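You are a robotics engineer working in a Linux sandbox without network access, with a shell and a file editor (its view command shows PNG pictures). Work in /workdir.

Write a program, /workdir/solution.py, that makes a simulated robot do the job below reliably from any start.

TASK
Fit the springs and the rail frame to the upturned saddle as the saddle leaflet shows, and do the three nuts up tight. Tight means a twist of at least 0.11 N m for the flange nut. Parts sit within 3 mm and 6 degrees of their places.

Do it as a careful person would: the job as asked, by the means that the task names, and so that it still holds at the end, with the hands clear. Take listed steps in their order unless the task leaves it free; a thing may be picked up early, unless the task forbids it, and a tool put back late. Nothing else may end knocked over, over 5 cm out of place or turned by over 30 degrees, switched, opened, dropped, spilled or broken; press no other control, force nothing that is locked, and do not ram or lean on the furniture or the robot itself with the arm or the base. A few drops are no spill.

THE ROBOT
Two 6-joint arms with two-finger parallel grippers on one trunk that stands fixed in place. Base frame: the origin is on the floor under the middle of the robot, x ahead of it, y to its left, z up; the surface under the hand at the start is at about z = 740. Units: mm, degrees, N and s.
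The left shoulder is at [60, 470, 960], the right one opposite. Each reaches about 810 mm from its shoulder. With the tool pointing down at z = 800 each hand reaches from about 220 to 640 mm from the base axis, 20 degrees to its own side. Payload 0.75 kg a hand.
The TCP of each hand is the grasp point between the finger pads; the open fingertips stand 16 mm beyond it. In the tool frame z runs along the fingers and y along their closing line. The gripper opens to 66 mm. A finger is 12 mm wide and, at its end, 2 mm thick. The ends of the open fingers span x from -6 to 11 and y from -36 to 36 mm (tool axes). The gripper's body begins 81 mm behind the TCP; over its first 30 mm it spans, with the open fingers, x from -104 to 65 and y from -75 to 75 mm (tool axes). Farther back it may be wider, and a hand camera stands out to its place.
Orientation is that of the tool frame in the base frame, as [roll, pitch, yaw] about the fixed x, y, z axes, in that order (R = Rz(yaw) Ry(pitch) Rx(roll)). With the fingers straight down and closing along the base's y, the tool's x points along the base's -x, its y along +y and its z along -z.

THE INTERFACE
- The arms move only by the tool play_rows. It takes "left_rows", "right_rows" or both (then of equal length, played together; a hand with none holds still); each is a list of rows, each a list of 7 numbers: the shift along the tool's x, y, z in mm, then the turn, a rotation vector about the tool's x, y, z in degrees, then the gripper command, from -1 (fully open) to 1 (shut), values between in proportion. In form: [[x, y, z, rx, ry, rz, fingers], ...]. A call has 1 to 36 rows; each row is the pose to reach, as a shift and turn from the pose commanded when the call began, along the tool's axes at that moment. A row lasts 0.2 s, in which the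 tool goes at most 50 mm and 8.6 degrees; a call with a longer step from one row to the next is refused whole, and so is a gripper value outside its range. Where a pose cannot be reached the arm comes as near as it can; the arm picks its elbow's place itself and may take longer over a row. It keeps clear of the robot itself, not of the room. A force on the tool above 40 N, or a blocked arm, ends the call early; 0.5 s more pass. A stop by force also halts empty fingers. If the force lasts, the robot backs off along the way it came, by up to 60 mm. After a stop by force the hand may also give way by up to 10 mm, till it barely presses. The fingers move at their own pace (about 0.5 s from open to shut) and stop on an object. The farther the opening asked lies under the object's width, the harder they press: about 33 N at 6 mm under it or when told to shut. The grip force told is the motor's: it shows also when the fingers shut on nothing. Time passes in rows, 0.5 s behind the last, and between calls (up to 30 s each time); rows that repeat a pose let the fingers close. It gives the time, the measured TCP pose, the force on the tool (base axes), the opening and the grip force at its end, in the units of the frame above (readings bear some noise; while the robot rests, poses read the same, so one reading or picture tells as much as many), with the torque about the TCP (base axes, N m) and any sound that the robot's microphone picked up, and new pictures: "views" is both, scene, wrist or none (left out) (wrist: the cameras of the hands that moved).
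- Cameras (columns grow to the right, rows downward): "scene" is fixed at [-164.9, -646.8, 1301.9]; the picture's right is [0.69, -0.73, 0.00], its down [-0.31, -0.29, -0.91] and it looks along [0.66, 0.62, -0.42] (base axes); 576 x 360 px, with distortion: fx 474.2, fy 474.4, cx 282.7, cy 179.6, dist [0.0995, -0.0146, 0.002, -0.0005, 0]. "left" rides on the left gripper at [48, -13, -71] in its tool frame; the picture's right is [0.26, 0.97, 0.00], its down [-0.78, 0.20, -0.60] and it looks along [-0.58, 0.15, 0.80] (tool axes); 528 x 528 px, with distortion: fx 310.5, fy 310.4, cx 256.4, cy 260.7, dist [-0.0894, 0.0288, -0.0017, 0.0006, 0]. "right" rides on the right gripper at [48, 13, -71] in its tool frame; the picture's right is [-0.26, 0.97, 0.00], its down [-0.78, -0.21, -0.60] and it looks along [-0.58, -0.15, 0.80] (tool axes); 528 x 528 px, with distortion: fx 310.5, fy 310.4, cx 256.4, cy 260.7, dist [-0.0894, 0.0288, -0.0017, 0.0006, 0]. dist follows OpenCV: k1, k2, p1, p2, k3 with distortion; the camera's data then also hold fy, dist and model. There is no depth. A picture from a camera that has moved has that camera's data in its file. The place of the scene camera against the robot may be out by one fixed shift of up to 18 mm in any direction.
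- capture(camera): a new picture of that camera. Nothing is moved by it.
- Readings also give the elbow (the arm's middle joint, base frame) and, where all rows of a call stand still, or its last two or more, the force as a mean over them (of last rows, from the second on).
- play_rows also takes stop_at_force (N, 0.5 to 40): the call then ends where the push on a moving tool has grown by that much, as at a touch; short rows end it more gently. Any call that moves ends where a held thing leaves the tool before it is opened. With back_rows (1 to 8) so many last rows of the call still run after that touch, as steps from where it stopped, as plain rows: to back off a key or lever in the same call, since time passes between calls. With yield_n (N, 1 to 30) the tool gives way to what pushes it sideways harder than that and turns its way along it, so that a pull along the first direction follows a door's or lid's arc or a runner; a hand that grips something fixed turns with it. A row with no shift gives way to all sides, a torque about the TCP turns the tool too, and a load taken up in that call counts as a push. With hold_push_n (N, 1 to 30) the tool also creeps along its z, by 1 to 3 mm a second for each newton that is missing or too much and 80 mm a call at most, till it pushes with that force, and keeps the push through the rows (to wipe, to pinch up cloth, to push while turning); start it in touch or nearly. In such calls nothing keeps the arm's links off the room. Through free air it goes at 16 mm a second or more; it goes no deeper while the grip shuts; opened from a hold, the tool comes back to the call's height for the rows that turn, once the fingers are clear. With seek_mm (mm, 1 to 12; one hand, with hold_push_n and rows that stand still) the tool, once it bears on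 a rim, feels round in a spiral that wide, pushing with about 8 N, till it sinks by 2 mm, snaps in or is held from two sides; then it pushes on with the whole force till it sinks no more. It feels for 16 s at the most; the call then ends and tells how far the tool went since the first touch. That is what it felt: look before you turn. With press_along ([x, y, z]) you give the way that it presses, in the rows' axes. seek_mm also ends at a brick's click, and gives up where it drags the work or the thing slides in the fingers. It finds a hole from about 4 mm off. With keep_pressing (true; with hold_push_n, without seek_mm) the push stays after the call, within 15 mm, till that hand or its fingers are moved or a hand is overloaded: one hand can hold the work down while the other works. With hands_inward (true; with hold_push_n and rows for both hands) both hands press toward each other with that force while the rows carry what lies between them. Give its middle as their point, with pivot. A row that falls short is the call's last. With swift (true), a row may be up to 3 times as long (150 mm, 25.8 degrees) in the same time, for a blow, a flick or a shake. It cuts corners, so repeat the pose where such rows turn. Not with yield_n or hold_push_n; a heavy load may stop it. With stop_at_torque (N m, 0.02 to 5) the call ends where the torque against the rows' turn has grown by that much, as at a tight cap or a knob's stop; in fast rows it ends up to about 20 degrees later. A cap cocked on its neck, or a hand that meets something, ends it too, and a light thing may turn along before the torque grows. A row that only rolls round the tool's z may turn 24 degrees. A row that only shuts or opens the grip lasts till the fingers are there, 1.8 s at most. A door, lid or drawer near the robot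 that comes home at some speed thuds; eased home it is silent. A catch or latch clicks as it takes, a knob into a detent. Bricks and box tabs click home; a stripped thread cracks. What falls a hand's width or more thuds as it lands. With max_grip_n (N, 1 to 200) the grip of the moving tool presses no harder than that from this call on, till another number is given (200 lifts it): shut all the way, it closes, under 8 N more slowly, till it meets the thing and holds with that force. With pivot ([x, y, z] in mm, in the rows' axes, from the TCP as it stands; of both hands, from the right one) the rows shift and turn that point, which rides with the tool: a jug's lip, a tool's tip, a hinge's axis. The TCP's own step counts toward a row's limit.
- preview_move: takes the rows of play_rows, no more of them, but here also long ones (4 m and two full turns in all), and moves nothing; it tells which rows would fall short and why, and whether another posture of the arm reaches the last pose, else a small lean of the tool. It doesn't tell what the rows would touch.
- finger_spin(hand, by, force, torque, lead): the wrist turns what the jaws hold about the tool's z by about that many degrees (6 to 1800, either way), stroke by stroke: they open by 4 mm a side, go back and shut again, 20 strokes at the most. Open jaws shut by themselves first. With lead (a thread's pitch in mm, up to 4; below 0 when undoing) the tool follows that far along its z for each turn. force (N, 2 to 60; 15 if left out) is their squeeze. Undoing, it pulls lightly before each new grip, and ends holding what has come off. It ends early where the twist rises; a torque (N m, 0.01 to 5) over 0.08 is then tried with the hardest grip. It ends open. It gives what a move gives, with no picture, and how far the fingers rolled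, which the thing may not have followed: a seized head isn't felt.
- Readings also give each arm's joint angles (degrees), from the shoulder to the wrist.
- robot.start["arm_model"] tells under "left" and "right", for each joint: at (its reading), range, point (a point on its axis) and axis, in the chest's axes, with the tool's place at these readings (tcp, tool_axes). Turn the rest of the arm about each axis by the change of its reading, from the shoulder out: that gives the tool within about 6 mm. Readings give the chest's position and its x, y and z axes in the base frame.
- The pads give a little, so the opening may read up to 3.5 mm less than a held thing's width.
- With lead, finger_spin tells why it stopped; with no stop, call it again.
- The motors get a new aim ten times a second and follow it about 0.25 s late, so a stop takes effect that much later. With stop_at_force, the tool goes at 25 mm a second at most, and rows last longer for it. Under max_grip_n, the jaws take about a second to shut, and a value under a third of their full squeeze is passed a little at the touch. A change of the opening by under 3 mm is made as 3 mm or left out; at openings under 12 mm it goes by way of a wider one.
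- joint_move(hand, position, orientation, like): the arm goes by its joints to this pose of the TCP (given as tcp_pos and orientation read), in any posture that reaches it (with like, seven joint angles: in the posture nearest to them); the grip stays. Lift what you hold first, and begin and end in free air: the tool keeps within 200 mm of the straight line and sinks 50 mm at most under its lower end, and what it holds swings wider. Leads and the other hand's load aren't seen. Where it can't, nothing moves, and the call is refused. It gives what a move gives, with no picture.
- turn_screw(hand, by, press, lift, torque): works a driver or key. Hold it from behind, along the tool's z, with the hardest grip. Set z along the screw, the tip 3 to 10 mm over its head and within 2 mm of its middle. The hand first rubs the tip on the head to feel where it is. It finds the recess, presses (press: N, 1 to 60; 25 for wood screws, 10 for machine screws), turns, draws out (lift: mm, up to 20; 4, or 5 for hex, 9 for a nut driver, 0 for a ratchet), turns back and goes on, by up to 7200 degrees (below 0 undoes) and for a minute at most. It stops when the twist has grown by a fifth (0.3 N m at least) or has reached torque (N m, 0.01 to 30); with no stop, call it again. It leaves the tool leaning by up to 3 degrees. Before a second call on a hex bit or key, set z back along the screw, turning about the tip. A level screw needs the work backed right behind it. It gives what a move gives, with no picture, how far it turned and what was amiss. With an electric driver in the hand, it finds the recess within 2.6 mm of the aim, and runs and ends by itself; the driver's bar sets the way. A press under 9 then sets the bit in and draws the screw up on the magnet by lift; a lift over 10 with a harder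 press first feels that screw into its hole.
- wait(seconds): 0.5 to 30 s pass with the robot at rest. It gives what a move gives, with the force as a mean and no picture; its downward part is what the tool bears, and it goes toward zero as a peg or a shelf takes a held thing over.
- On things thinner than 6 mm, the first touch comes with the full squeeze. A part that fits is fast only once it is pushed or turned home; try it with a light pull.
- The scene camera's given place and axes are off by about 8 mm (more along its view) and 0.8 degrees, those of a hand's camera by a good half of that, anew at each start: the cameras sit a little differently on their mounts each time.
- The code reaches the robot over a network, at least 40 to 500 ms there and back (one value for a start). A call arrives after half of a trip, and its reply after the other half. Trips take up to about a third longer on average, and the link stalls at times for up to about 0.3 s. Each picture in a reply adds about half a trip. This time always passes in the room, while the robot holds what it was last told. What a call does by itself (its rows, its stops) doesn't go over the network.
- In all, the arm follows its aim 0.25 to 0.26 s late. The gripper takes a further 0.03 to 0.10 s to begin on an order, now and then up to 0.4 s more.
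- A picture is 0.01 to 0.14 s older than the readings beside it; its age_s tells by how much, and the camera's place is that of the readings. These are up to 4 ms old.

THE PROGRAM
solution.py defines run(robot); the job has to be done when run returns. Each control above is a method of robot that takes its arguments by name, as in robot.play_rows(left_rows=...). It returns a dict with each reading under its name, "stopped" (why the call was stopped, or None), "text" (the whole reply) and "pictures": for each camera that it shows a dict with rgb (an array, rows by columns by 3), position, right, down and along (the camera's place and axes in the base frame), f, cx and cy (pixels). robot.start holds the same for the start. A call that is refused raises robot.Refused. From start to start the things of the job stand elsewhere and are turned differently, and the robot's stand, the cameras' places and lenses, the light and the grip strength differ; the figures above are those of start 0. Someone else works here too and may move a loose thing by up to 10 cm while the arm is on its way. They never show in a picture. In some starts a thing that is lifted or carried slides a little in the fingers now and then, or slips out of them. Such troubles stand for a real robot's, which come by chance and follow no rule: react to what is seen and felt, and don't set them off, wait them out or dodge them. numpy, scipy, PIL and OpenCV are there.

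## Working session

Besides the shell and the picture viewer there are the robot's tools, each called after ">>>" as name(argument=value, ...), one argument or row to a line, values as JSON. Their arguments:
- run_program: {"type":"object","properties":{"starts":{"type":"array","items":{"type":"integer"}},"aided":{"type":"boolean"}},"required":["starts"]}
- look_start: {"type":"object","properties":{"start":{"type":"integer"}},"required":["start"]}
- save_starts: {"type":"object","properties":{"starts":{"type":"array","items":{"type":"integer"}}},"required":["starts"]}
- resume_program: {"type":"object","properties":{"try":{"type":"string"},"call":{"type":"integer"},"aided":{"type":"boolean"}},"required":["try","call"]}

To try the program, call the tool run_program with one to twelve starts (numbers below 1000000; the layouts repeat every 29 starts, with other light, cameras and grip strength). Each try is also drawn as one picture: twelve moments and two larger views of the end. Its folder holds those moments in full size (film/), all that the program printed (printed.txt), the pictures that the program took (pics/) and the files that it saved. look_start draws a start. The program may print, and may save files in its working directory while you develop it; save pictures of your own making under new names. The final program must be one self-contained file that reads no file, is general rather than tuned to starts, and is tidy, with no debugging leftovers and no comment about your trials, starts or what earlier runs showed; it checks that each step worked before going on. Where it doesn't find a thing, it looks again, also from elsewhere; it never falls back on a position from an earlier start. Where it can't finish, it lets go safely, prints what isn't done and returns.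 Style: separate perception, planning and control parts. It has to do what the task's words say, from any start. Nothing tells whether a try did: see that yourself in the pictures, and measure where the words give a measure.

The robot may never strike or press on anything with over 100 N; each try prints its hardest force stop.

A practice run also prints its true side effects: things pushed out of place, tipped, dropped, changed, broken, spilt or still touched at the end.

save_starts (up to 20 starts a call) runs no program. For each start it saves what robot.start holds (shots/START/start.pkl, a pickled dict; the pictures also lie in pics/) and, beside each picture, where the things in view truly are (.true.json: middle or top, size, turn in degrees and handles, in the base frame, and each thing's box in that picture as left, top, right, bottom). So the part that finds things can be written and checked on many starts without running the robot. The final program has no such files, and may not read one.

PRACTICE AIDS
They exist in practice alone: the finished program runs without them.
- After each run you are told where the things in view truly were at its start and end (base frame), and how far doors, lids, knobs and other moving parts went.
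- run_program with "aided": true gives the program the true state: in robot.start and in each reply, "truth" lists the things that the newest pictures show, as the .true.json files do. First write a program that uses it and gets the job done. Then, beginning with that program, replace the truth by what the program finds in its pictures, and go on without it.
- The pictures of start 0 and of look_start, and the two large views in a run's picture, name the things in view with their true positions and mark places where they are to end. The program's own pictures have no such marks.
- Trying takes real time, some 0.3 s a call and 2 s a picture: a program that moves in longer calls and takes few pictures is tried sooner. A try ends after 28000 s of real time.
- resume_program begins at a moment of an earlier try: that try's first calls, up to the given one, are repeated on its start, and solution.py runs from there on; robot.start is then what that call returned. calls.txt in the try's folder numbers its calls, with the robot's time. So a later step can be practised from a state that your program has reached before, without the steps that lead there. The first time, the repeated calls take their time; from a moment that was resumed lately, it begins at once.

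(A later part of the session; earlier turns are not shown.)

```bash
cd /workdir && cat src/40*.py src/50*.py
```

```text
# ======================================================================================
# The kit. Places are in the board's frame: its origin is the middle of its top, y runs
# from the saddle's nose to its rear
# ======================================================================================

TABLE_Z, BOARD_THICKNESS = 740.0, 9.0
BOARD_HALF = np.array([150.0, 370.0])
TABLE_CORNER = np.array([-205.0, 430.0])
SADDLE_ON_BOARD = flat_pose(-25, 4, 0)
STUD_TIPS = np.array([(-60, 76, 112.2), (60, 76, 112.2), (0, -94.1, 82.0)])     # in the saddle's frame
PLATE_TOP = 23.2
PLATE = mirrored([(0, 67.9), (60.1, 49.9), (82, 55.8), (86.1, 82), (66, 104), (0, 113.9)])
RIM = [(0, -126.5), (11, -123.5), (18.2, -115), (21, -102), (22.4, -81), (25.2, -59), (31.2, -35.4), (43.1, -10),
       (57, 7.3), (78.4, 28.4), (92, 48), (97.2, 66.5), (94.1, 88), (80, 107.8), (59.6, 118.8), (34.3, 124.9),
       (0, 127.3)]
FRAME_ON_POSTS = flat_pose(-40, -241, 35.5)
FRAME_EYES = np.array([(-60, 76, 0), (60, 76, 0), (0, -94.1, -26.6)])
TUBE = np.array([0, -7.1, 25.1])
FRAME_LYING = pose((0, 0, 14.5), turn(9.5 * X_AXIS))
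NUT_FLATS, NUT_LEAD = 13.0, 1.25
NUT_SLIDES, NUT_SEATS = 7.3, 15.4       # how far below a stud's tip a nut meets the thread, and its seat


def saddle_body():
    solids = [Skirt(RIM, 28.1, 2.5), Prism(PLATE, 21.2, PLATE_TOP, IRON),
              Prism(box(-15, 15, -114.1, -72.2), 21.5, 22.7, IRON), Disc(0, -94.1, 7, 23, 30, STEEL, edges=())]
    solids += [Disc(x, y, 2.65, 24.2, 24.7, BRASS) for x, y in mirrored([(0, 103.8), (28, 99.8), (10, -110.1)])]
    solids += [Disc(x, y, 4, 30, z - 18, STEEL, edges=()) for x, y, z in STUD_TIPS]
    solids += [Disc(x, y, 4, z - 18, z, STEEL, rounding=0.8, edges=("top", "flank")) for x, y, z in STUD_TIPS]
    return Body(solids, SADDLE_ON_BOARD)


def board_body():
    x, y = BOARD_HALF
    solids = [Prism(box(-x, x, -y, y), -BOARD_THICKNESS, 0, LIGHT, edges=("top",), step=5)]
    solids += [Disc(x - 25, y + 5, 7.3, 0, 24.5, LIGHT, rounding=1.0, edges=("top",))
               for x, y in mirrored([(108.5, 57), (61.8, 130), (38.6, -59.3), (0, -139.8)])]
    solids += [Disc(x, y, 8, 0, z, DARK, edges=("flank",)) for x, y, z in carry(FRAME_ON_POSTS, FRAME_EYES)]
    return Body(solids, np.eye(4))


def surroundings():
    """Points and radii of what is not drawn: the low seats of the parts, the leaflet and what lies beyond it."""
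    def patch(xs, ys, z, radius):
        return [(x, y, z, radius) for x in xs for y in ys]

    seats = patch((-95, -20), (190, 330), 6, 11) + patch((56, 63, 70, 77, 84), (253, 317), 6, 4)
    seats += patch((75,), (-177, -239, -301), 6, 7)
    leaflet = [(176 + 0.53 * z, y, z - 9, 10) for z in range(0, 300, 12) for y in range(-490, -59, 14)]
    beyond = patch(range(200, 300, 14), range(-40, 410, 14), 45, 10) + patch(range(90, 300, 14), range(-560, -499, 14), 30, 10)
    return np.array(seats + leaflet + beyond, float)


def floor_height(points):
    on_board = np.all(np.abs(points[..., :2]) < BOARD_HALF + 1, -1)
    on_table = (points[..., 0] > TABLE_CORNER[0] - 8) & (points[..., 1] < TABLE_CORNER[1] + 8)
    return np.where(on_board, 0.0, np.where(on_table, -BOARD_THICKNESS, -200.0))


def frame_solids():
    bends = np.array([(56.5, 63.6, 1.2), (46.4, 47.3, 2.8), (21.1, 23.7, 2.7), (21.1, -36.4, 2.2),
                      (9.6, -67.4, -23.8), (3.5, -87.7, -22.6)])
    solids = [Rod(a * (side, 1, 1), b * (side, 1, 1), 3.0, IRON) for side in (-1, 1) for a, b in zip(bends, bends[1:])]
    solids += [Disc(x, y, radius, z, z + 3, IRON, bore=5.5, rounding=0.5, edges=("rim", "bore"))
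               for (x, y, z), radius in zip(FRAME_EYES, (11.1, 11.1, 13.1))]
    solids += [Prism(box(x, x + 10.5, -18.7, 4.1), -2, 12.4, STEEL, rounding=1.0) for x in (-24.2, 13.7)]
    return solids + [Disc(0, TUBE[1], 14.4, -4, TUBE[2], STEEL, bore=11.3, rounding=0.4, edges=("top",))]


def hexagon(flats):
    return circle(6)[:, :2] * flats / np.sqrt(3)


def ring_probes(radius, heights, count=10):
    return np.concatenate([circle(count) * radius + z * Z_AXIS for z in heights])


class Kind:
    """A sort of part. Its own frame has z up, as it is fitted.

    period: the yaw after which it looks the same (0: round); evidence: the picture layer that shows it;
    inside and outside: points where that layer should and should not show something.
    """

    def __init__(self, name, solids, period, evidence, inside, outside, least_score=0.45, least_share=0.5):
        self.name, self.solids, self.period = name, solids, period
        self.least_score, self.least_share = least_score, least_share
        self.evidence, self.inside, self.outside = evidence, np.array(inside, float), np.array(outside, float)
        points, radii = Body(solids, np.eye(4)).surface()
        self.height = float(np.max(points[:, 2] + radii))
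        self.radius = float(np.max(np.linalg.norm(points[:, :2], axis=1) + radii))


def cup_kind(name, spigot_up):
    flange, spigot = (0, 3) if spigot_up else (6, 0)
    solids = [Disc(0, 0, 21, flange, flange + 3, IRON, bore=4.5),
              Disc(0, 0, 12.8, spigot, spigot + 6, IRON, bore=4.5),
              Ring(0, 0, 21, flange, flange + 3, CREASE, side=1), Ring(0, 0, 4.5, 0, 9, HOLE, side=-1, step=1.0)]
    solids += [Ring(0, 0, 12.7, 0, 9, CREASE, side=1)] if spigot_up else []
    return Kind(name, solids, 0, "plain grey", np.r_[ring_probes(17, [4]), ring_probes(10, [6], 5)], ring_probes(27, [4]))


def spring_kind(name, radius, height):
    """Its outline is a little inside its true size, because the chrome mirrors the wood at its edges."""
    levels = np.linspace(4, height - 2, 4)
    solids = [Disc(0, 0, radius - 0.4, 1.7, height + 0.2, COIL, bore=radius - 4.5, rounding=2.0, edges=("rim", "flank")),
              Ring(0, 0, radius - 2.5, 2, height - 2, WIRE)]
    kind = Kind(name, solids, 0, "coil", ring_probes(radius - 3, levels, 8), ring_probes(radius + 7, levels, 8), 0.25, 0.3)
    kind.radius, kind.height = radius, height
    return kind


def brace_kind():
    solids = [Disc(x, 0, 10.8, 0, 4, STEEL, bore=5.0, rounding=0.4, edges=("top",)) for x in (-60, 60)]
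    solids.append(Prism(box(-53, 53, -8, 8), 0, 4, STEEL, rounding=0.4, edges=("top",)))
    line = np.linspace(-50, 50, 9)
    return Kind("cross brace", solids, 180, "plain grey",
                [(x, y, 4) for x in line for y in (-4, 4)] + [(x, y, 4) for x in (-61, 61) for y in (-8, 8)],
                [(x, y, 3) for x in line for y in (-14, 14)] + [(x, y, 3) for x in (-77, 77) for y in (-3, 0, 3)])


def frame_kind():
    solids = frame_solids()
    rails = np.concatenate([solid.line[2::5] for solid in solids if isinstance(solid, Rod)])
    eyes = np.concatenate([eye + circle(4) * 8.5 for eye in FRAME_EYES])
    beside = np.r_[rails + 10 * X_AXIS, rails - 10 * X_AXIS]
    beside = beside[np.linalg.norm(beside[:, None, :2] - np.r_[rails, [TUBE]][:, :2], axis=2).min(1) > 8]
    return Kind("rail frame", solids, 360, "grey", np.r_[rails, eyes, [(-19, -7, 12), (19, -7, 12)]], beside, 0.15)


LOWER_CUP, UPPER_CUP = cup_kind("lower spring cup", True), cup_kind("upper spring cup", False)
LARGE_SPRING, NOSE_SPRING = spring_kind("large spring", 19.8, 60), spring_kind("nose spring", 11.8, 40)
FRAME, BRACE = frame_kind(), brace_kind()
NUT = Kind("flange nut", [Disc(0, 0, 9, 0, 2, BRASS, bore=4, step=1.0),
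                          Prism(hexagon(NUT_FLATS), 2, 11, BRASS, rounding=0.3, step=1.0)],
           60, "brass", ring_probes(5, [3, 9], 6), ring_probes(15, [6]))


SEATS = {LOWER_CUP: [(-95, 190, 8), (-20, 190, 8)], UPPER_CUP: [(-95, 330, 4), (-20, 330, 4)], BRACE: [(70, 285, 9)],
         NUT: [(75, -177, 8), (75, -239, 8), (75, -301, 8)], FRAME: [tuple(FRAME_ON_POSTS[:3, 3])]}


class Part(Body):
    def __init__(self, kind, where):
        super().__init__(kind.solids, where)
        self.kind, self.place = kind, None      # place: its pose in the saddle's frame, once it is fitted

    @property
    def lying(self):
        return abs(self.pose[2, 2]) < 0.7

    def like_poses(self):
        """The poses that it may be taken to have: a spring is the same end for end."""
        flipped = self.pose @ pose((0, 0, self.kind.height), turn(180 * Y_AXIS))
        return [self.pose, flipped] if self.lying and not self.sharp else [self.pose]


class Step:
    """A part and its place in the saddle's frame.

    gates: the heights over that place at which it has to pass over something, the highest first;
    drop: the height at which it is let go.
    """

    def __init__(self, kind, stud, z, collar=None, drop=0.0):
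        x, y, tip = STUD_TIPS[stud]
        self.kind, self.drop = kind, drop
        self.place = pose({FRAME: (0, 0, z), BRACE: (0, y, z)}.get(kind, (x, y, z)))
        self.gates = [tip - z] + ([collar] if collar else [])
        self.name = kind.name if kind.period > 60 else f"{kind.name} on the {('near', 'far', 'nose')[stud]} stud"


def leaflet_steps():
    """The parts in the order in which the leaflet puts them on."""
    rear = (1, 0)
    return ([Step(LOWER_CUP, stud, PLATE_TOP, drop=4.8) for stud in rear]
            + [Step(LARGE_SPRING, stud, 26.3, collar=6.0) for stud in rear]
            + [Step(UPPER_CUP, stud, 80.2) for stud in rear]
            + [Step(NOSE_SPRING, 2, 22.7, collar=7.3), Step(FRAME, 0, 89.2), Step(BRACE, 0, 92.2)]
            + [Step(NUT, stud, STUD_TIPS[stud, 2] - NUT_SLIDES) for stud in (*rear, 2)])


# ======================================================================================
# The hand, in the tool's frame
# ======================================================================================

FULL_OPENING = 66.0
FINGERTIP = np.array([4.7, 0.0, 15.7])      # midway between the ends of the two fingers
MOUNTS = {"left": pose((48.2, -12.8, -71), turn((-31.16, -23.98, 72.43))),
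          "right": pose((48.2, 12.8, -71), turn((-25.68, -33.36, 100.79)))}
FINGER_CORNERS = [np.array(corners, float) for corners in (      # y counts from the finger's tip outward
    [(10.2, 0.2, 15.7), (-0.8, 0.1, 15.6), (10, 3, 15.7), (-0.8, 3, 15.6),
     (-26, 7, -53), (22, 5.5, -42), (20.5, 26, -40), (-24, 28, -53)],
    [(x, y, z) for y in (5.5, 23.5)
     for x, z in ((22, -40), (27.5, -44), (29.5, -49), (28, -55), (21, -59), (21, -70), (-26, -70), (-26, -53))])]
FINGER_HULLS = [Hull(corners) for corners in FINGER_CORNERS]
FINGER_RIDGES = np.array([[(9.1, 0.23, 15.72), (0.3, 0.13, 15.6)], [(-1.2, 0.24, 14.4), (-19.8, 5.39, -37.2)],
                          [(9.6, 3.75, 12.6), (16.4, 17.67, -20.5)]])
HAND_CORNERS = [np.array([(x, y, z) for x in xs for y in ys for z in zs], float) for xs, ys, zs in (
    ((-104, 65), (-75, 75), (-81, -140)), ((28, 72), (-35, 35), (-66, -100)))]
HAND_HULLS = [Hull(corners) for corners in HAND_CORNERS]


def finger_frames(opening):
    """Maps from the tool's frame to each finger's."""
    return [(np.array([1, side, 1]), np.array([0, opening / 2, 0])) for side in (1, -1)]


def free_of_fingers(picture, mount, opening):
    """Where the picture is not covered by the fingers."""
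    columns, rows = picture.size // 4
    grid = np.stack(np.meshgrid(np.arange(columns), np.arange(rows)), -1).reshape(-1, 2) * 4 + 1.5
    rays = picture.rays(grid) @ picture.pose[:3, :3] @ mount[:3, :3].T
    hidden = np.zeros(len(rays), bool)
    for mirror, shift in finger_frames(opening):
        for hull in FINGER_HULLS:
            hidden |= hull.hides(mount[:3, 3] * mirror - shift, rays * mirror, 0.6)
    mask = cv2.resize(hidden.reshape(rows, columns).astype(np.uint8), tuple(picture.size), interpolation=cv2.INTER_NEAREST)
    return cv2.dilate(mask, np.ones((9, 9))) == 0


def fit_mount(side, views):
    """The camera's pose in the tool's frame, from pictures of the open fingers (with their openings)."""
    def sight(mount):
        pairs = []
        for picture, opening in views:
            picture = copy.copy(picture)
            picture.pose, outlines = mount, []
            for mirror, shift in finger_frames(opening):
                ridges = (FINGER_RIDGES + shift) * mirror
                for start, end in ridges:
                    line = along(start, end, 1.2)
                    outlines.append(grazing(line, unit(end - start), line - ridges.mean((0, 1)), picture.eye, 0))
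            points, normals = (np.concatenate(column) for column in zip(*outlines))
            keep = picture.framed(picture.project(points))
            edges = Edges(picture, points[keep], normals[keep], np.full(keep.sum(), IRON))
            pairs.append((edges, -edges.slopes(picture.eye)))
        return pairs

    return Fit(sight, [MOUNTS[side]], np.diag([3, 3, 3, 0.3, 0.3, 0.3]))


# ======================================================================================
# The arm as a linkage, and how far it truly is from where its motors read
# ======================================================================================


def spin(axis, angle):
    cos, sin = np.cos(np.radians(angle)), np.sin(np.radians(angle))
    a, b = (axis + 1) % 3, (axis + 2) % 3
    matrix = np.zeros(np.shape(angle) + (3, 3))
    matrix[..., axis, axis] = 1
    matrix[..., a, a], matrix[..., a, b], matrix[..., b, a], matrix[..., b, b] = cos, -sin, sin, cos
    return matrix


def read_pose(reply, side):
    angles = Rotation.from_euler("xyz", reply[side + "_orientation"], degrees=True)
    return pose(reply[side + "_tcp_pos"], angles.as_matrix())


class Linkage:
    """Joints: waist, shoulder, elbow, forearm roll, wrist pitch and tool roll; all zero is stretched out."""

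    AXES, LISTED = (2, 1, 1, 0, 1, 0), [0, 1, 3, 4, 5, 6]
    TOOL = np.array([[0, 0, 1], [0, 1, 0], [-1, 0, 0]], float)

    def __init__(self, start, side):
        model = start["arm_model"][side]
        chest = pose(start["chest position"], np.array(start["chest axes"], float).T)
        points, tcp = carry(chest, model["point"])[self.LISTED], carry(chest, model["tcp"])
        self.shoulder = points[1]
        upper, fore, hand = (length(a - b) for a, b in ((points[2], points[1]), (points[4], points[2]),
                                                        (tcp, points[4])))
        self.links = (0.0, upper, fore, 0.0, hand, 0.0)
        joints = self.solve(read_pose(start, side))
        axes = np.array(model["axis"], float)[self.LISTED] @ chest[:3, :3].T
        signs = np.sign(np.sum(axes * self.chain(joints)[2], 1))
        travel = np.array(model["range"], float)[self.LISTED] - np.array(model["at"])[self.LISTED, None]
        self.low, self.high = np.sort(joints[:, None] + signs[:, None] * travel, 1).T

    def chain(self, joints):
        """The tool's pose, and a point and the direction of each joint's axis."""
        rotation, place, points, axes = np.eye(3), self.shoulder, [], []
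        for axis, angle, link in zip(self.AXES, joints, self.links):
            points.append(place)
            axes.append(rotation[:, axis])
            rotation = rotation @ spin(axis, angle)
            place = place + link * rotation[:, 0]
        return pose(place, rotation @ self.TOOL), np.array(points), np.array(axes)

    def tool(self, joints):
        return self.chain(joints)[0]

    def solve(self, tools):
        """The joints for a pose or a stack of poses; beyond reach the elbow is straight."""
        _, upper, fore, _, hand, _ = self.links
        x, y, z = (tools[..., :3, 3] - hand * tools[..., :3, 2] - self.shoulder).T
        elbow = np.arccos(np.clip((x * x + y * y + z * z - upper ** 2 - fore ** 2) / (2 * upper * fore), -1, 1))
        lift = np.arctan2(z, np.hypot(x, y)) + np.arctan2(fore * np.sin(elbow), upper + fore * np.cos(elbow))
        waist, shoulder, elbow = np.degrees([np.arctan2(y, x), -lift, elbow])
        rest = spin(1, -shoulder - elbow) @ spin(2, -waist) @ tools[..., :3, :3] @ self.TOOL.T
        wrist = np.degrees([np.arctan2(rest[..., 1, 0], -rest[..., 2, 0]), np.arccos(np.clip(rest[..., 0, 0], -1, 1)),
                            np.arctan2(rest[..., 0, 1], rest[..., 0, 2])])
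        return np.array([waist, shoulder, elbow, *wrist]).T


class ArmErrors:
    """A Kalman filter from motor readings to the camera's true pose on the board.

    Its states: each joint's fixed offset, each joint's wandering offset, a twist of the arm's base
    and a twist of the camera's mount.
    """

    OFFSET, WANDER, BASE, MOUNT = (slice(6 * k, 6 * k + 6) for k in range(4))
    OFFSET_SIGMA = np.array([1.5, 1.0, 1.0, 3.0, 2.5, 3.0])
    WANDER_SIGMA = np.array([0.12, 0.15, 0.2, 0.3, 0.3, 0.3])
    BASE_SIGMA = np.array([15.0, 15.0, 3.0, 0.1, 0.1, 2.0])
    MOUNT_SIGMA = np.array([3.0, 3.0, 3.0, 0.4, 0.4, 0.4])
    PICTURE_SIGMA = np.array([0.05, 0.05, 0.05, 0.02, 0.02, 0.02])

    def __init__(self, linkage, mount, base):
        self.linkage, self.mount, self.base = linkage, mount, base
        self.offset, self.wander = np.zeros(6), np.zeros(6)
        self.covariance = np.diag(np.r_[self.OFFSET_SIGMA, self.WANDER_SIGMA, self.BASE_SIGMA, self.MOUNT_SIGMA] ** 2)

    def camera(self, joints):
        return self.base @ self.linkage.tool(joints + self.offset + self.wander) @ self.mount

    def joints_for(self, camera):
        return self.linkage.solve(inverse(self.base) @ camera @ inverse(self.mount)) - self.offset - self.wander

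    def moved(self, change):
        """A move makes the wandering offsets less sure; what they were is kept for the short run."""
        way = length(change[:3]) + 0.3 * length(change[3:])
        kept = np.exp(-way / 60 - 0.02 - 0.04 * np.minimum(np.abs(change) / 0.3, 1))
        self.wander = self.wander * kept
        fade = np.ones(24)
        fade[self.WANDER] = kept
        self.covariance *= np.outer(fade, fade)
        self.covariance[self.WANDER, self.WANDER] += np.diag((1 - kept ** 2) * self.WANDER_SIGMA ** 2)

    def doubting_base(self, shift, angle):
        """A copy that allows for a board that has been pushed."""
        errors = copy.copy(self)
        errors.covariance = self.covariance.copy()
        errors.covariance[self.BASE, self.BASE] += np.diag([shift, shift, 0, 0, 0, angle]) ** 2
        return errors

    def _slopes(self, joints):
        tool, points, axes = self.linkage.chain(joints + self.offset + self.wander)
        tool, points, axes = self.base @ tool, carry(self.base, points), axes @ self.base[:3, :3].T
        eye = carry(tool, self.mount[:3, 3])
        by_joint = np.c_[np.radians(np.cross(axes, eye - points)), axes].T
        by_base = np.eye(6)
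        by_base[:3, 3:] = np.radians(np.cross(np.eye(3), eye)).T
        return np.c_[by_joint, by_joint, by_base, np.kron(np.eye(2), tool[:3, :3])]

    def spread(self, joints):
        slopes = self._slopes(joints)
        return np.linalg.cholesky(slopes @ self.covariance @ slopes.T + np.diag(self.PICTURE_SIGMA ** 2))

    def learn(self, joints, fit):
        prior = (fit.spread @ fit.spread.T)[:6, :6]
        gain = self.covariance @ self._slopes(joints).T @ np.linalg.inv(prior)
        step = gain @ (fit.spread @ fit.steps)[:6]
        self.covariance = self.covariance - gain @ (prior - fit.covariance[:6, :6]) @ gain.T
        self.offset, self.wander = self.offset + step[self.OFFSET], self.wander + step[self.WANDER]
        self.base = nudged(np.eye(4), step[self.BASE]) @ self.base
        self.mount = nudged(self.mount, step[self.MOUNT])
        rest = twist_between(self.camera(joints), fit.pose)
        self.base = shifted(self.base, rest[:3])
```

```bash
cd /workdir && cat src/60*.py
```

```text
# ======================================================================================
# Perception: finding the saddle and the parts, and keeping track of them
# ======================================================================================


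def evidence_layer(picture, name):
    """From 0 to 1, how much each pixel looks like grey metal, a spring's coils or brass."""
    if name not in picture.evidence:
        if name == "brass":
            layer = (picture.warm - picture.wood - 0.08) / 0.2
        elif name == "grey":
            layer = (picture.wood - picture.warm - 0.06) / 0.14
        else:
            warmth, pattern = picture.coil_layers(7)
            busy = np.clip((cv2.blur(pattern, (5, 5)) - 0.08) / 0.12, 0, 1)
            grey = np.clip((picture.wood - warmth - 0.06) / 0.14, 0, 1)
            layer = grey * (busy if name == "coil" else 1 - 0.6 * busy)
        picture.evidence[name] = np.clip(layer, 0, 1).astype(np.float32)
    return picture.evidence[name]


class Map:
    """What some pictures show over a rectangle of the board's plane, level by level."""

    CELL, LEVEL, MARGIN = 2.0, 3.0, 56

    def __init__(self, pictures, low, high):
        self.pictures, self.low, self.levels = pictures, np.asarray(low, float), {}
        self.shape = np.ceil(np.subtract(high, low) / self.CELL).astype(int)
        cells = np.stack(np.meshgrid(*(np.arange(-self.MARGIN, n + self.MARGIN) for n in self.shape), indexing="ij"), -1)
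        self.grid = self.low + self.CELL * cells

    def level(self, name, z):
        key = name, round(z / self.LEVEL)
        if key not in self.levels:
            points = np.dstack([self.grid, np.full(self.grid.shape[:2], key[1] * self.LEVEL)])
            total, weight = np.zeros((2, *points.shape[:2]), np.float32)
            for picture in self.pictures:
                pixels = picture.project(points)
                nearness = picture.shows(pixels) * (200 / np.linalg.norm(points - picture.eye, axis=-1)) ** 2
                total += nearness * picture.sample(evidence_layer(picture, name), pixels)
                weight += nearness
            self.levels[key] = total / np.maximum(weight, 1e-6), (weight > 0).astype(np.float32)
        return self.levels[key]

    def _mean(self, name, probes):
        total, seen = np.zeros((2, *self.shape), np.float32)
        for x, y, z in probes:
            i, j = np.clip(np.rint(np.array([x, y]) / self.CELL).astype(int) + self.MARGIN, 0, 2 * self.MARGIN)
            values, shown = self.level(name, z)
            total += values[i:i + self.shape[0], j:j + self.shape[1]]
            seen += shown[i:i + self.shape[0], j:j + self.shape[1]]
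        return total / np.maximum(seen, 0.75 * len(probes))

    def peaks(self, name, inside, outside, attitudes, count, apart):
        """The best poses, with their scores, among the attitudes shifted anywhere in the rectangle."""
        scores = np.array([self._mean(name, carry(attitude, inside)) - self._mean(name, carry(attitude, outside))
                           for attitude in attitudes])
        which, best = scores.argmax(0), scores.max(0)
        places = self.grid[self.MARGIN:-self.MARGIN, self.MARGIN:-self.MARGIN]
        found = []
        for _ in range(count):
            cell = np.unravel_index(best.argmax(), best.shape)
            found.append((float(best[cell]), shifted(attitudes[which[cell]], np.r_[places[cell], 0])))
            best[np.linalg.norm(places - places[cell], axis=-1) < apart] = -1
        return found


def saddle_guesses(picture):
    """Poses of the saddle that would explain a picture whose own pose is as the motors read it."""
    plate = Prism(PLATE, 0, 0, IRON)
    grid = np.array([(x, y, PLATE_TOP) for x in range(-72, 73, 12) for y in range(62, 110, 9)], float)
    core = np.all([plate.covers(grid + shift) for shift in circle(6) * 4], 0)
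    nose = [(x, y, PLATE_TOP) for x in (-11, 11) for y in (-104, -92, -79)]
    leather = [(x, y, PLATE_TOP) for x, y in mirrored([(0, 57), (20, 51), (40, 45), (60, 40), (0, 30), (0, 0), (0, -30),
                                                       (0, -60), (30, 120), (60, 115), (85, 98), (96, 70), (25, -90)])]
    picture.wood = float(np.median(picture.warm[picture.free]))
    seen = Map([picture], picture.eye[:2] - (120, 380), picture.eye[:2] + (380, 380))
    attitudes = [flat_pose(0, 0, TABLE_Z + BOARD_THICKNESS, yaw) for yaw in np.arange(-30, 31, 3)]
    return seen.peaks("grey", np.r_[grid[core], nose], np.array(leather), attitudes, 6, 14)


class Scene:
    """What is known of the board, the saddle and the parts."""

    LOW, HIGH = -BOARD_HALF - (75, 60), BOARD_HALF + (45, 60)
    SLIDES = np.eye(6)[:, [0, 1, 5]]
    BARE_WOOD = np.array([(x, y, 0) for x in range(-140, 141, 14) for y in range(-360, 361, 14)
                          if abs(y) > 140 or abs(x + 25) > 65 + 0.5 * max(y + 20, 0)], float)

    def __init__(self):
        self.board, self.saddle = board_body(), saddle_body()
        self.loose, self.fitted = [], []
        self.surroundings, self.saddle_doubt = surroundings(), np.diag([0.5, 0.5, 0.2]) ** 2

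    def bodies(self, but=None):
        return [body for body in [self.board, self.saddle] + self.loose + self.fitted if body is not but]

    def obstacles(self, but=None):
        """Balls (x, y, z, radius) that cover everything standing on the table."""
        return np.concatenate([self.surroundings] + [np.c_[body.surface()] for body in self.bodies(but)])

    def in_saddle(self, points):
        return self.saddle.solids[0].outer.covers(carry(inverse(self.saddle.pose), points))

    def judge_wood(self, picture, otherwise):
        pixels = picture.project(self.BARE_WOOD)
        pixels = pixels[picture.shows(pixels)]
        picture.wood = float(np.median(picture.sample(picture.warm, pixels[None]))) if len(pixels) > 25 else otherwise

    def locate_camera(self, picture, spread, held=lambda camera: []):
        """Fits the camera's pose and, with it, where the saddle has slid to between its pegs."""
        def sight(camera, saddle):
            picture.pose = camera
            riding = [self.saddle.at(saddle)] + [part.at(saddle @ part.place) for part in self.fitted if part.sharp]
            lying = [body for body in [self.board] + self.loose if body.sharp]
            edges = clear_edges(picture, riding + lying, [body for body in self.bodies() if not body.sharp] + held(camera))
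            return [(edges, np.c_[-edges.slopes(picture.eye),
                                  edges.slopes(saddle[:3, 3]) * (edges.owners < len(riding))[:, None]])]

        start = picture.pose
        fit = Fit(sight, [start, self.saddle.pose], block_diag(spread, self.SLIDES @ np.linalg.cholesky(self.saddle_doubt)))
        picture.pose = start
        return fit

    def follow_saddle(self, fit):
        self.saddle.pose = fit.poses[1]
        for part in self.fitted:
            part.pose = self.saddle.pose @ part.place
        self.saddle_doubt = self.SLIDES.T @ fit.covariance[6:, 6:] @ self.SLIDES + np.diag([0.15, 0.15, 0.06]) ** 2

    def add_fitted(self, part, place):
        part.place, part.pose = place, self.saddle.pose @ place
        self.fitted.append(part)

    def saddle_touched(self):
        self.saddle_doubt = self.saddle_doubt + np.diag([1.2, 1.2, 0.6]) ** 2

    def refit(self, part, pictures, shift=2.0, rise=1.0, tilt=1.0, yaw=4.0):
        """The part's pose from pictures, near where it is thought to be."""
        spread = np.diag([shift, shift, rise, tilt, tilt, yaw if part.kind.period else 0.0])
        if part.lying:
            spread[5, 5] = yaw
        middle = carry(part.pose, (0, 0, part.kind.height / 2)) - part.pose[:3, 3]
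        spread[:3] += np.radians(np.cross(middle, spread[3:].T)).T
        return fit_body(part, pictures, self.bodies(but=part), spread)

    def pin_down(self, part, pictures, doubt):
        """As refit, but a part that stands level on its seat, the board or the table is put at just that height."""
        free = self.refit(part, pictures, doubt, doubt / 2, doubt / 2 + 0.5, doubt)
        place, axis = free.pose[:3, 3], free.pose[:3, 2]
        seats = [z for x, y, z in SEATS.get(part.kind, ()) if length(place[:2] - (x, y)) < 5]
        height = seats[0] if seats else float(floor_height(place))
        if abs(place[2] - height) > 4 or angle_between(axis, Z_AXIS) > 7 or (part.kind is FRAME and not seats):
            return free
        level = turned_about(free.pose, carry(free.pose, (0, 0, part.kind.height / 2)), swing(axis, Z_AXIS))
        sight = level[:3, 3] - pictures[0].eye
        level = shifted(level, sight * (height - level[2, 3]) / sight[2])
        resting = fit_body(part.at(level), pictures, self.bodies(but=part), self.SLIDES * (1.5, 1.5, 3 * bool(part.kind.period)))
        return resting if resting.share > 0.8 * free.share else free

    def discover(self, kinds, pictures, low, high, wanted):
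        """Adds to the loose parts up to `wanted` of these look-alike kinds that the pictures show in a rectangle."""
        kind, seen, found = kinds[0], Map(pictures, low, high), []
        for attitudes in resting_attitudes(kind):
            peaks = seen.peaks(kind.evidence, kind.inside, kind.outside, attitudes, wanted + 6, kind.radius / 2 + 8)
            guesses = [(score, Part(kind, where)) for score, where in peaks if score > kind.least_score]
            for score, part in [guess for guess in guesses if not self.overlaps(guess[1])][:wanted + 1]:
                views = best_views(part, pictures)
                if views and kind is LOWER_CUP and not shows_spigot(part, views):
                    part = Part(UPPER_CUP, part.pose)
                if views and part.kind in kinds:
                    part.pose = self.refit(part, views, 4.0, 4.0, 5.0, 20.0 if kind is NUT else 5.0).pose
                    fit = self.pin_down(part, views, 3.0)
                    part.pose = fit.pose
                    if fit.count >= 25 and fit.share > part.kind.least_share:
                        found.append((fit.share + 0.5 * score, part))
        added = []
        for _, part in sorted(found, key=lambda entry: -entry[0]):
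            if len(added) < wanted and not self.overlaps(part):
                added.append(part)
                self.loose.append(part)
        return added

    def overlaps(self, part):
        """Whether something known stands where the part would be."""
        core = carry(part.pose, part.kind.inside)
        studs = carry(self.saddle.pose, STUD_TIPS)
        plate = carry(self.saddle.pose, [(x, y, 0) for x in range(-72, 73, 12) for y in (66, 80, 94)])
        posts = np.array([solid.centre for solid in self.board.solids if isinstance(solid, Disc)])
        if part.kind is not FRAME and np.linalg.norm((np.r_[studs, plate, posts] - core.mean(0))[:, :2], axis=1).min() < 11:
            return True
        for other in self.loose + self.fitted:
            gaps = np.linalg.norm((core[:, None] - carry(other.pose, other.kind.inside))[..., :2], axis=2).min(1)
            middle = length((core.mean(0) - carry(other.pose, other.kind.inside).mean(0))[:2])
            if np.mean(gaps < 6) > 0.5 or (other.kind.period == 0 and middle < other.kind.radius):
                return True
        return False


def shows_spigot(cup, pictures):
    """Whether a cup has the dark ring of a spigot on its upper side."""
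    spokes = circle(24)[:, None] * np.arange(9, 19, 0.5)[:, None] + 7 * Z_AXIS
    depths = []
    for picture in pictures:
        pixels = picture.project(carry(cup.pose, spokes))
        values = picture.sample(picture.bright, pixels)[picture.shows(pixels).all(1)]
        depths += list(1 - values[:, 2:-2].min(1) / np.minimum(values[:, :4].mean(1), values[:, -4:].mean(1)))
    return bool(depths) and np.median(depths) > 0.06


def resting_attitudes(kind):
    """Groups of poses, over the origin, in which a part of that kind may lie."""
    if kind is FRAME:
        return [[flat_pose(0, 0, 0, yaw) @ FRAME_LYING for yaw in range(0, 360, 3)], [pose((0, 0, FRAME_ON_POSTS[2, 3]))]]
    if kind.evidence == "coil":
        on_side = pose((-kind.height / 2, 0, kind.radius - 3), turn(90 * Y_AXIS))
        return [[pose((0, 0, z)) for z in (0, -BOARD_THICKNESS)], [flat_pose(0, 0, 0, yaw) @ on_side for yaw in range(0, 180, 15)]]
    yaws = range(0, 180, 4) if kind is BRACE else [0]
    return [[flat_pose(0, 0, z, yaw) for yaw in yaws for z in (0, 7)]]


def best_views(part, pictures, count=3):
    """The pictures that show the most of a part, and largest."""
    points = carry(part.pose, part.kind.inside)
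    shares = [np.mean(picture.shows(picture.project(points))) for picture in pictures]
    worth = [share ** 2 / length(picture.eye - points.mean(0)) for share, picture in zip(shares, pictures)]
    return [pictures[k] for k in np.argsort(worth)[::-1][:count] if shares[k] > 0.45]
```

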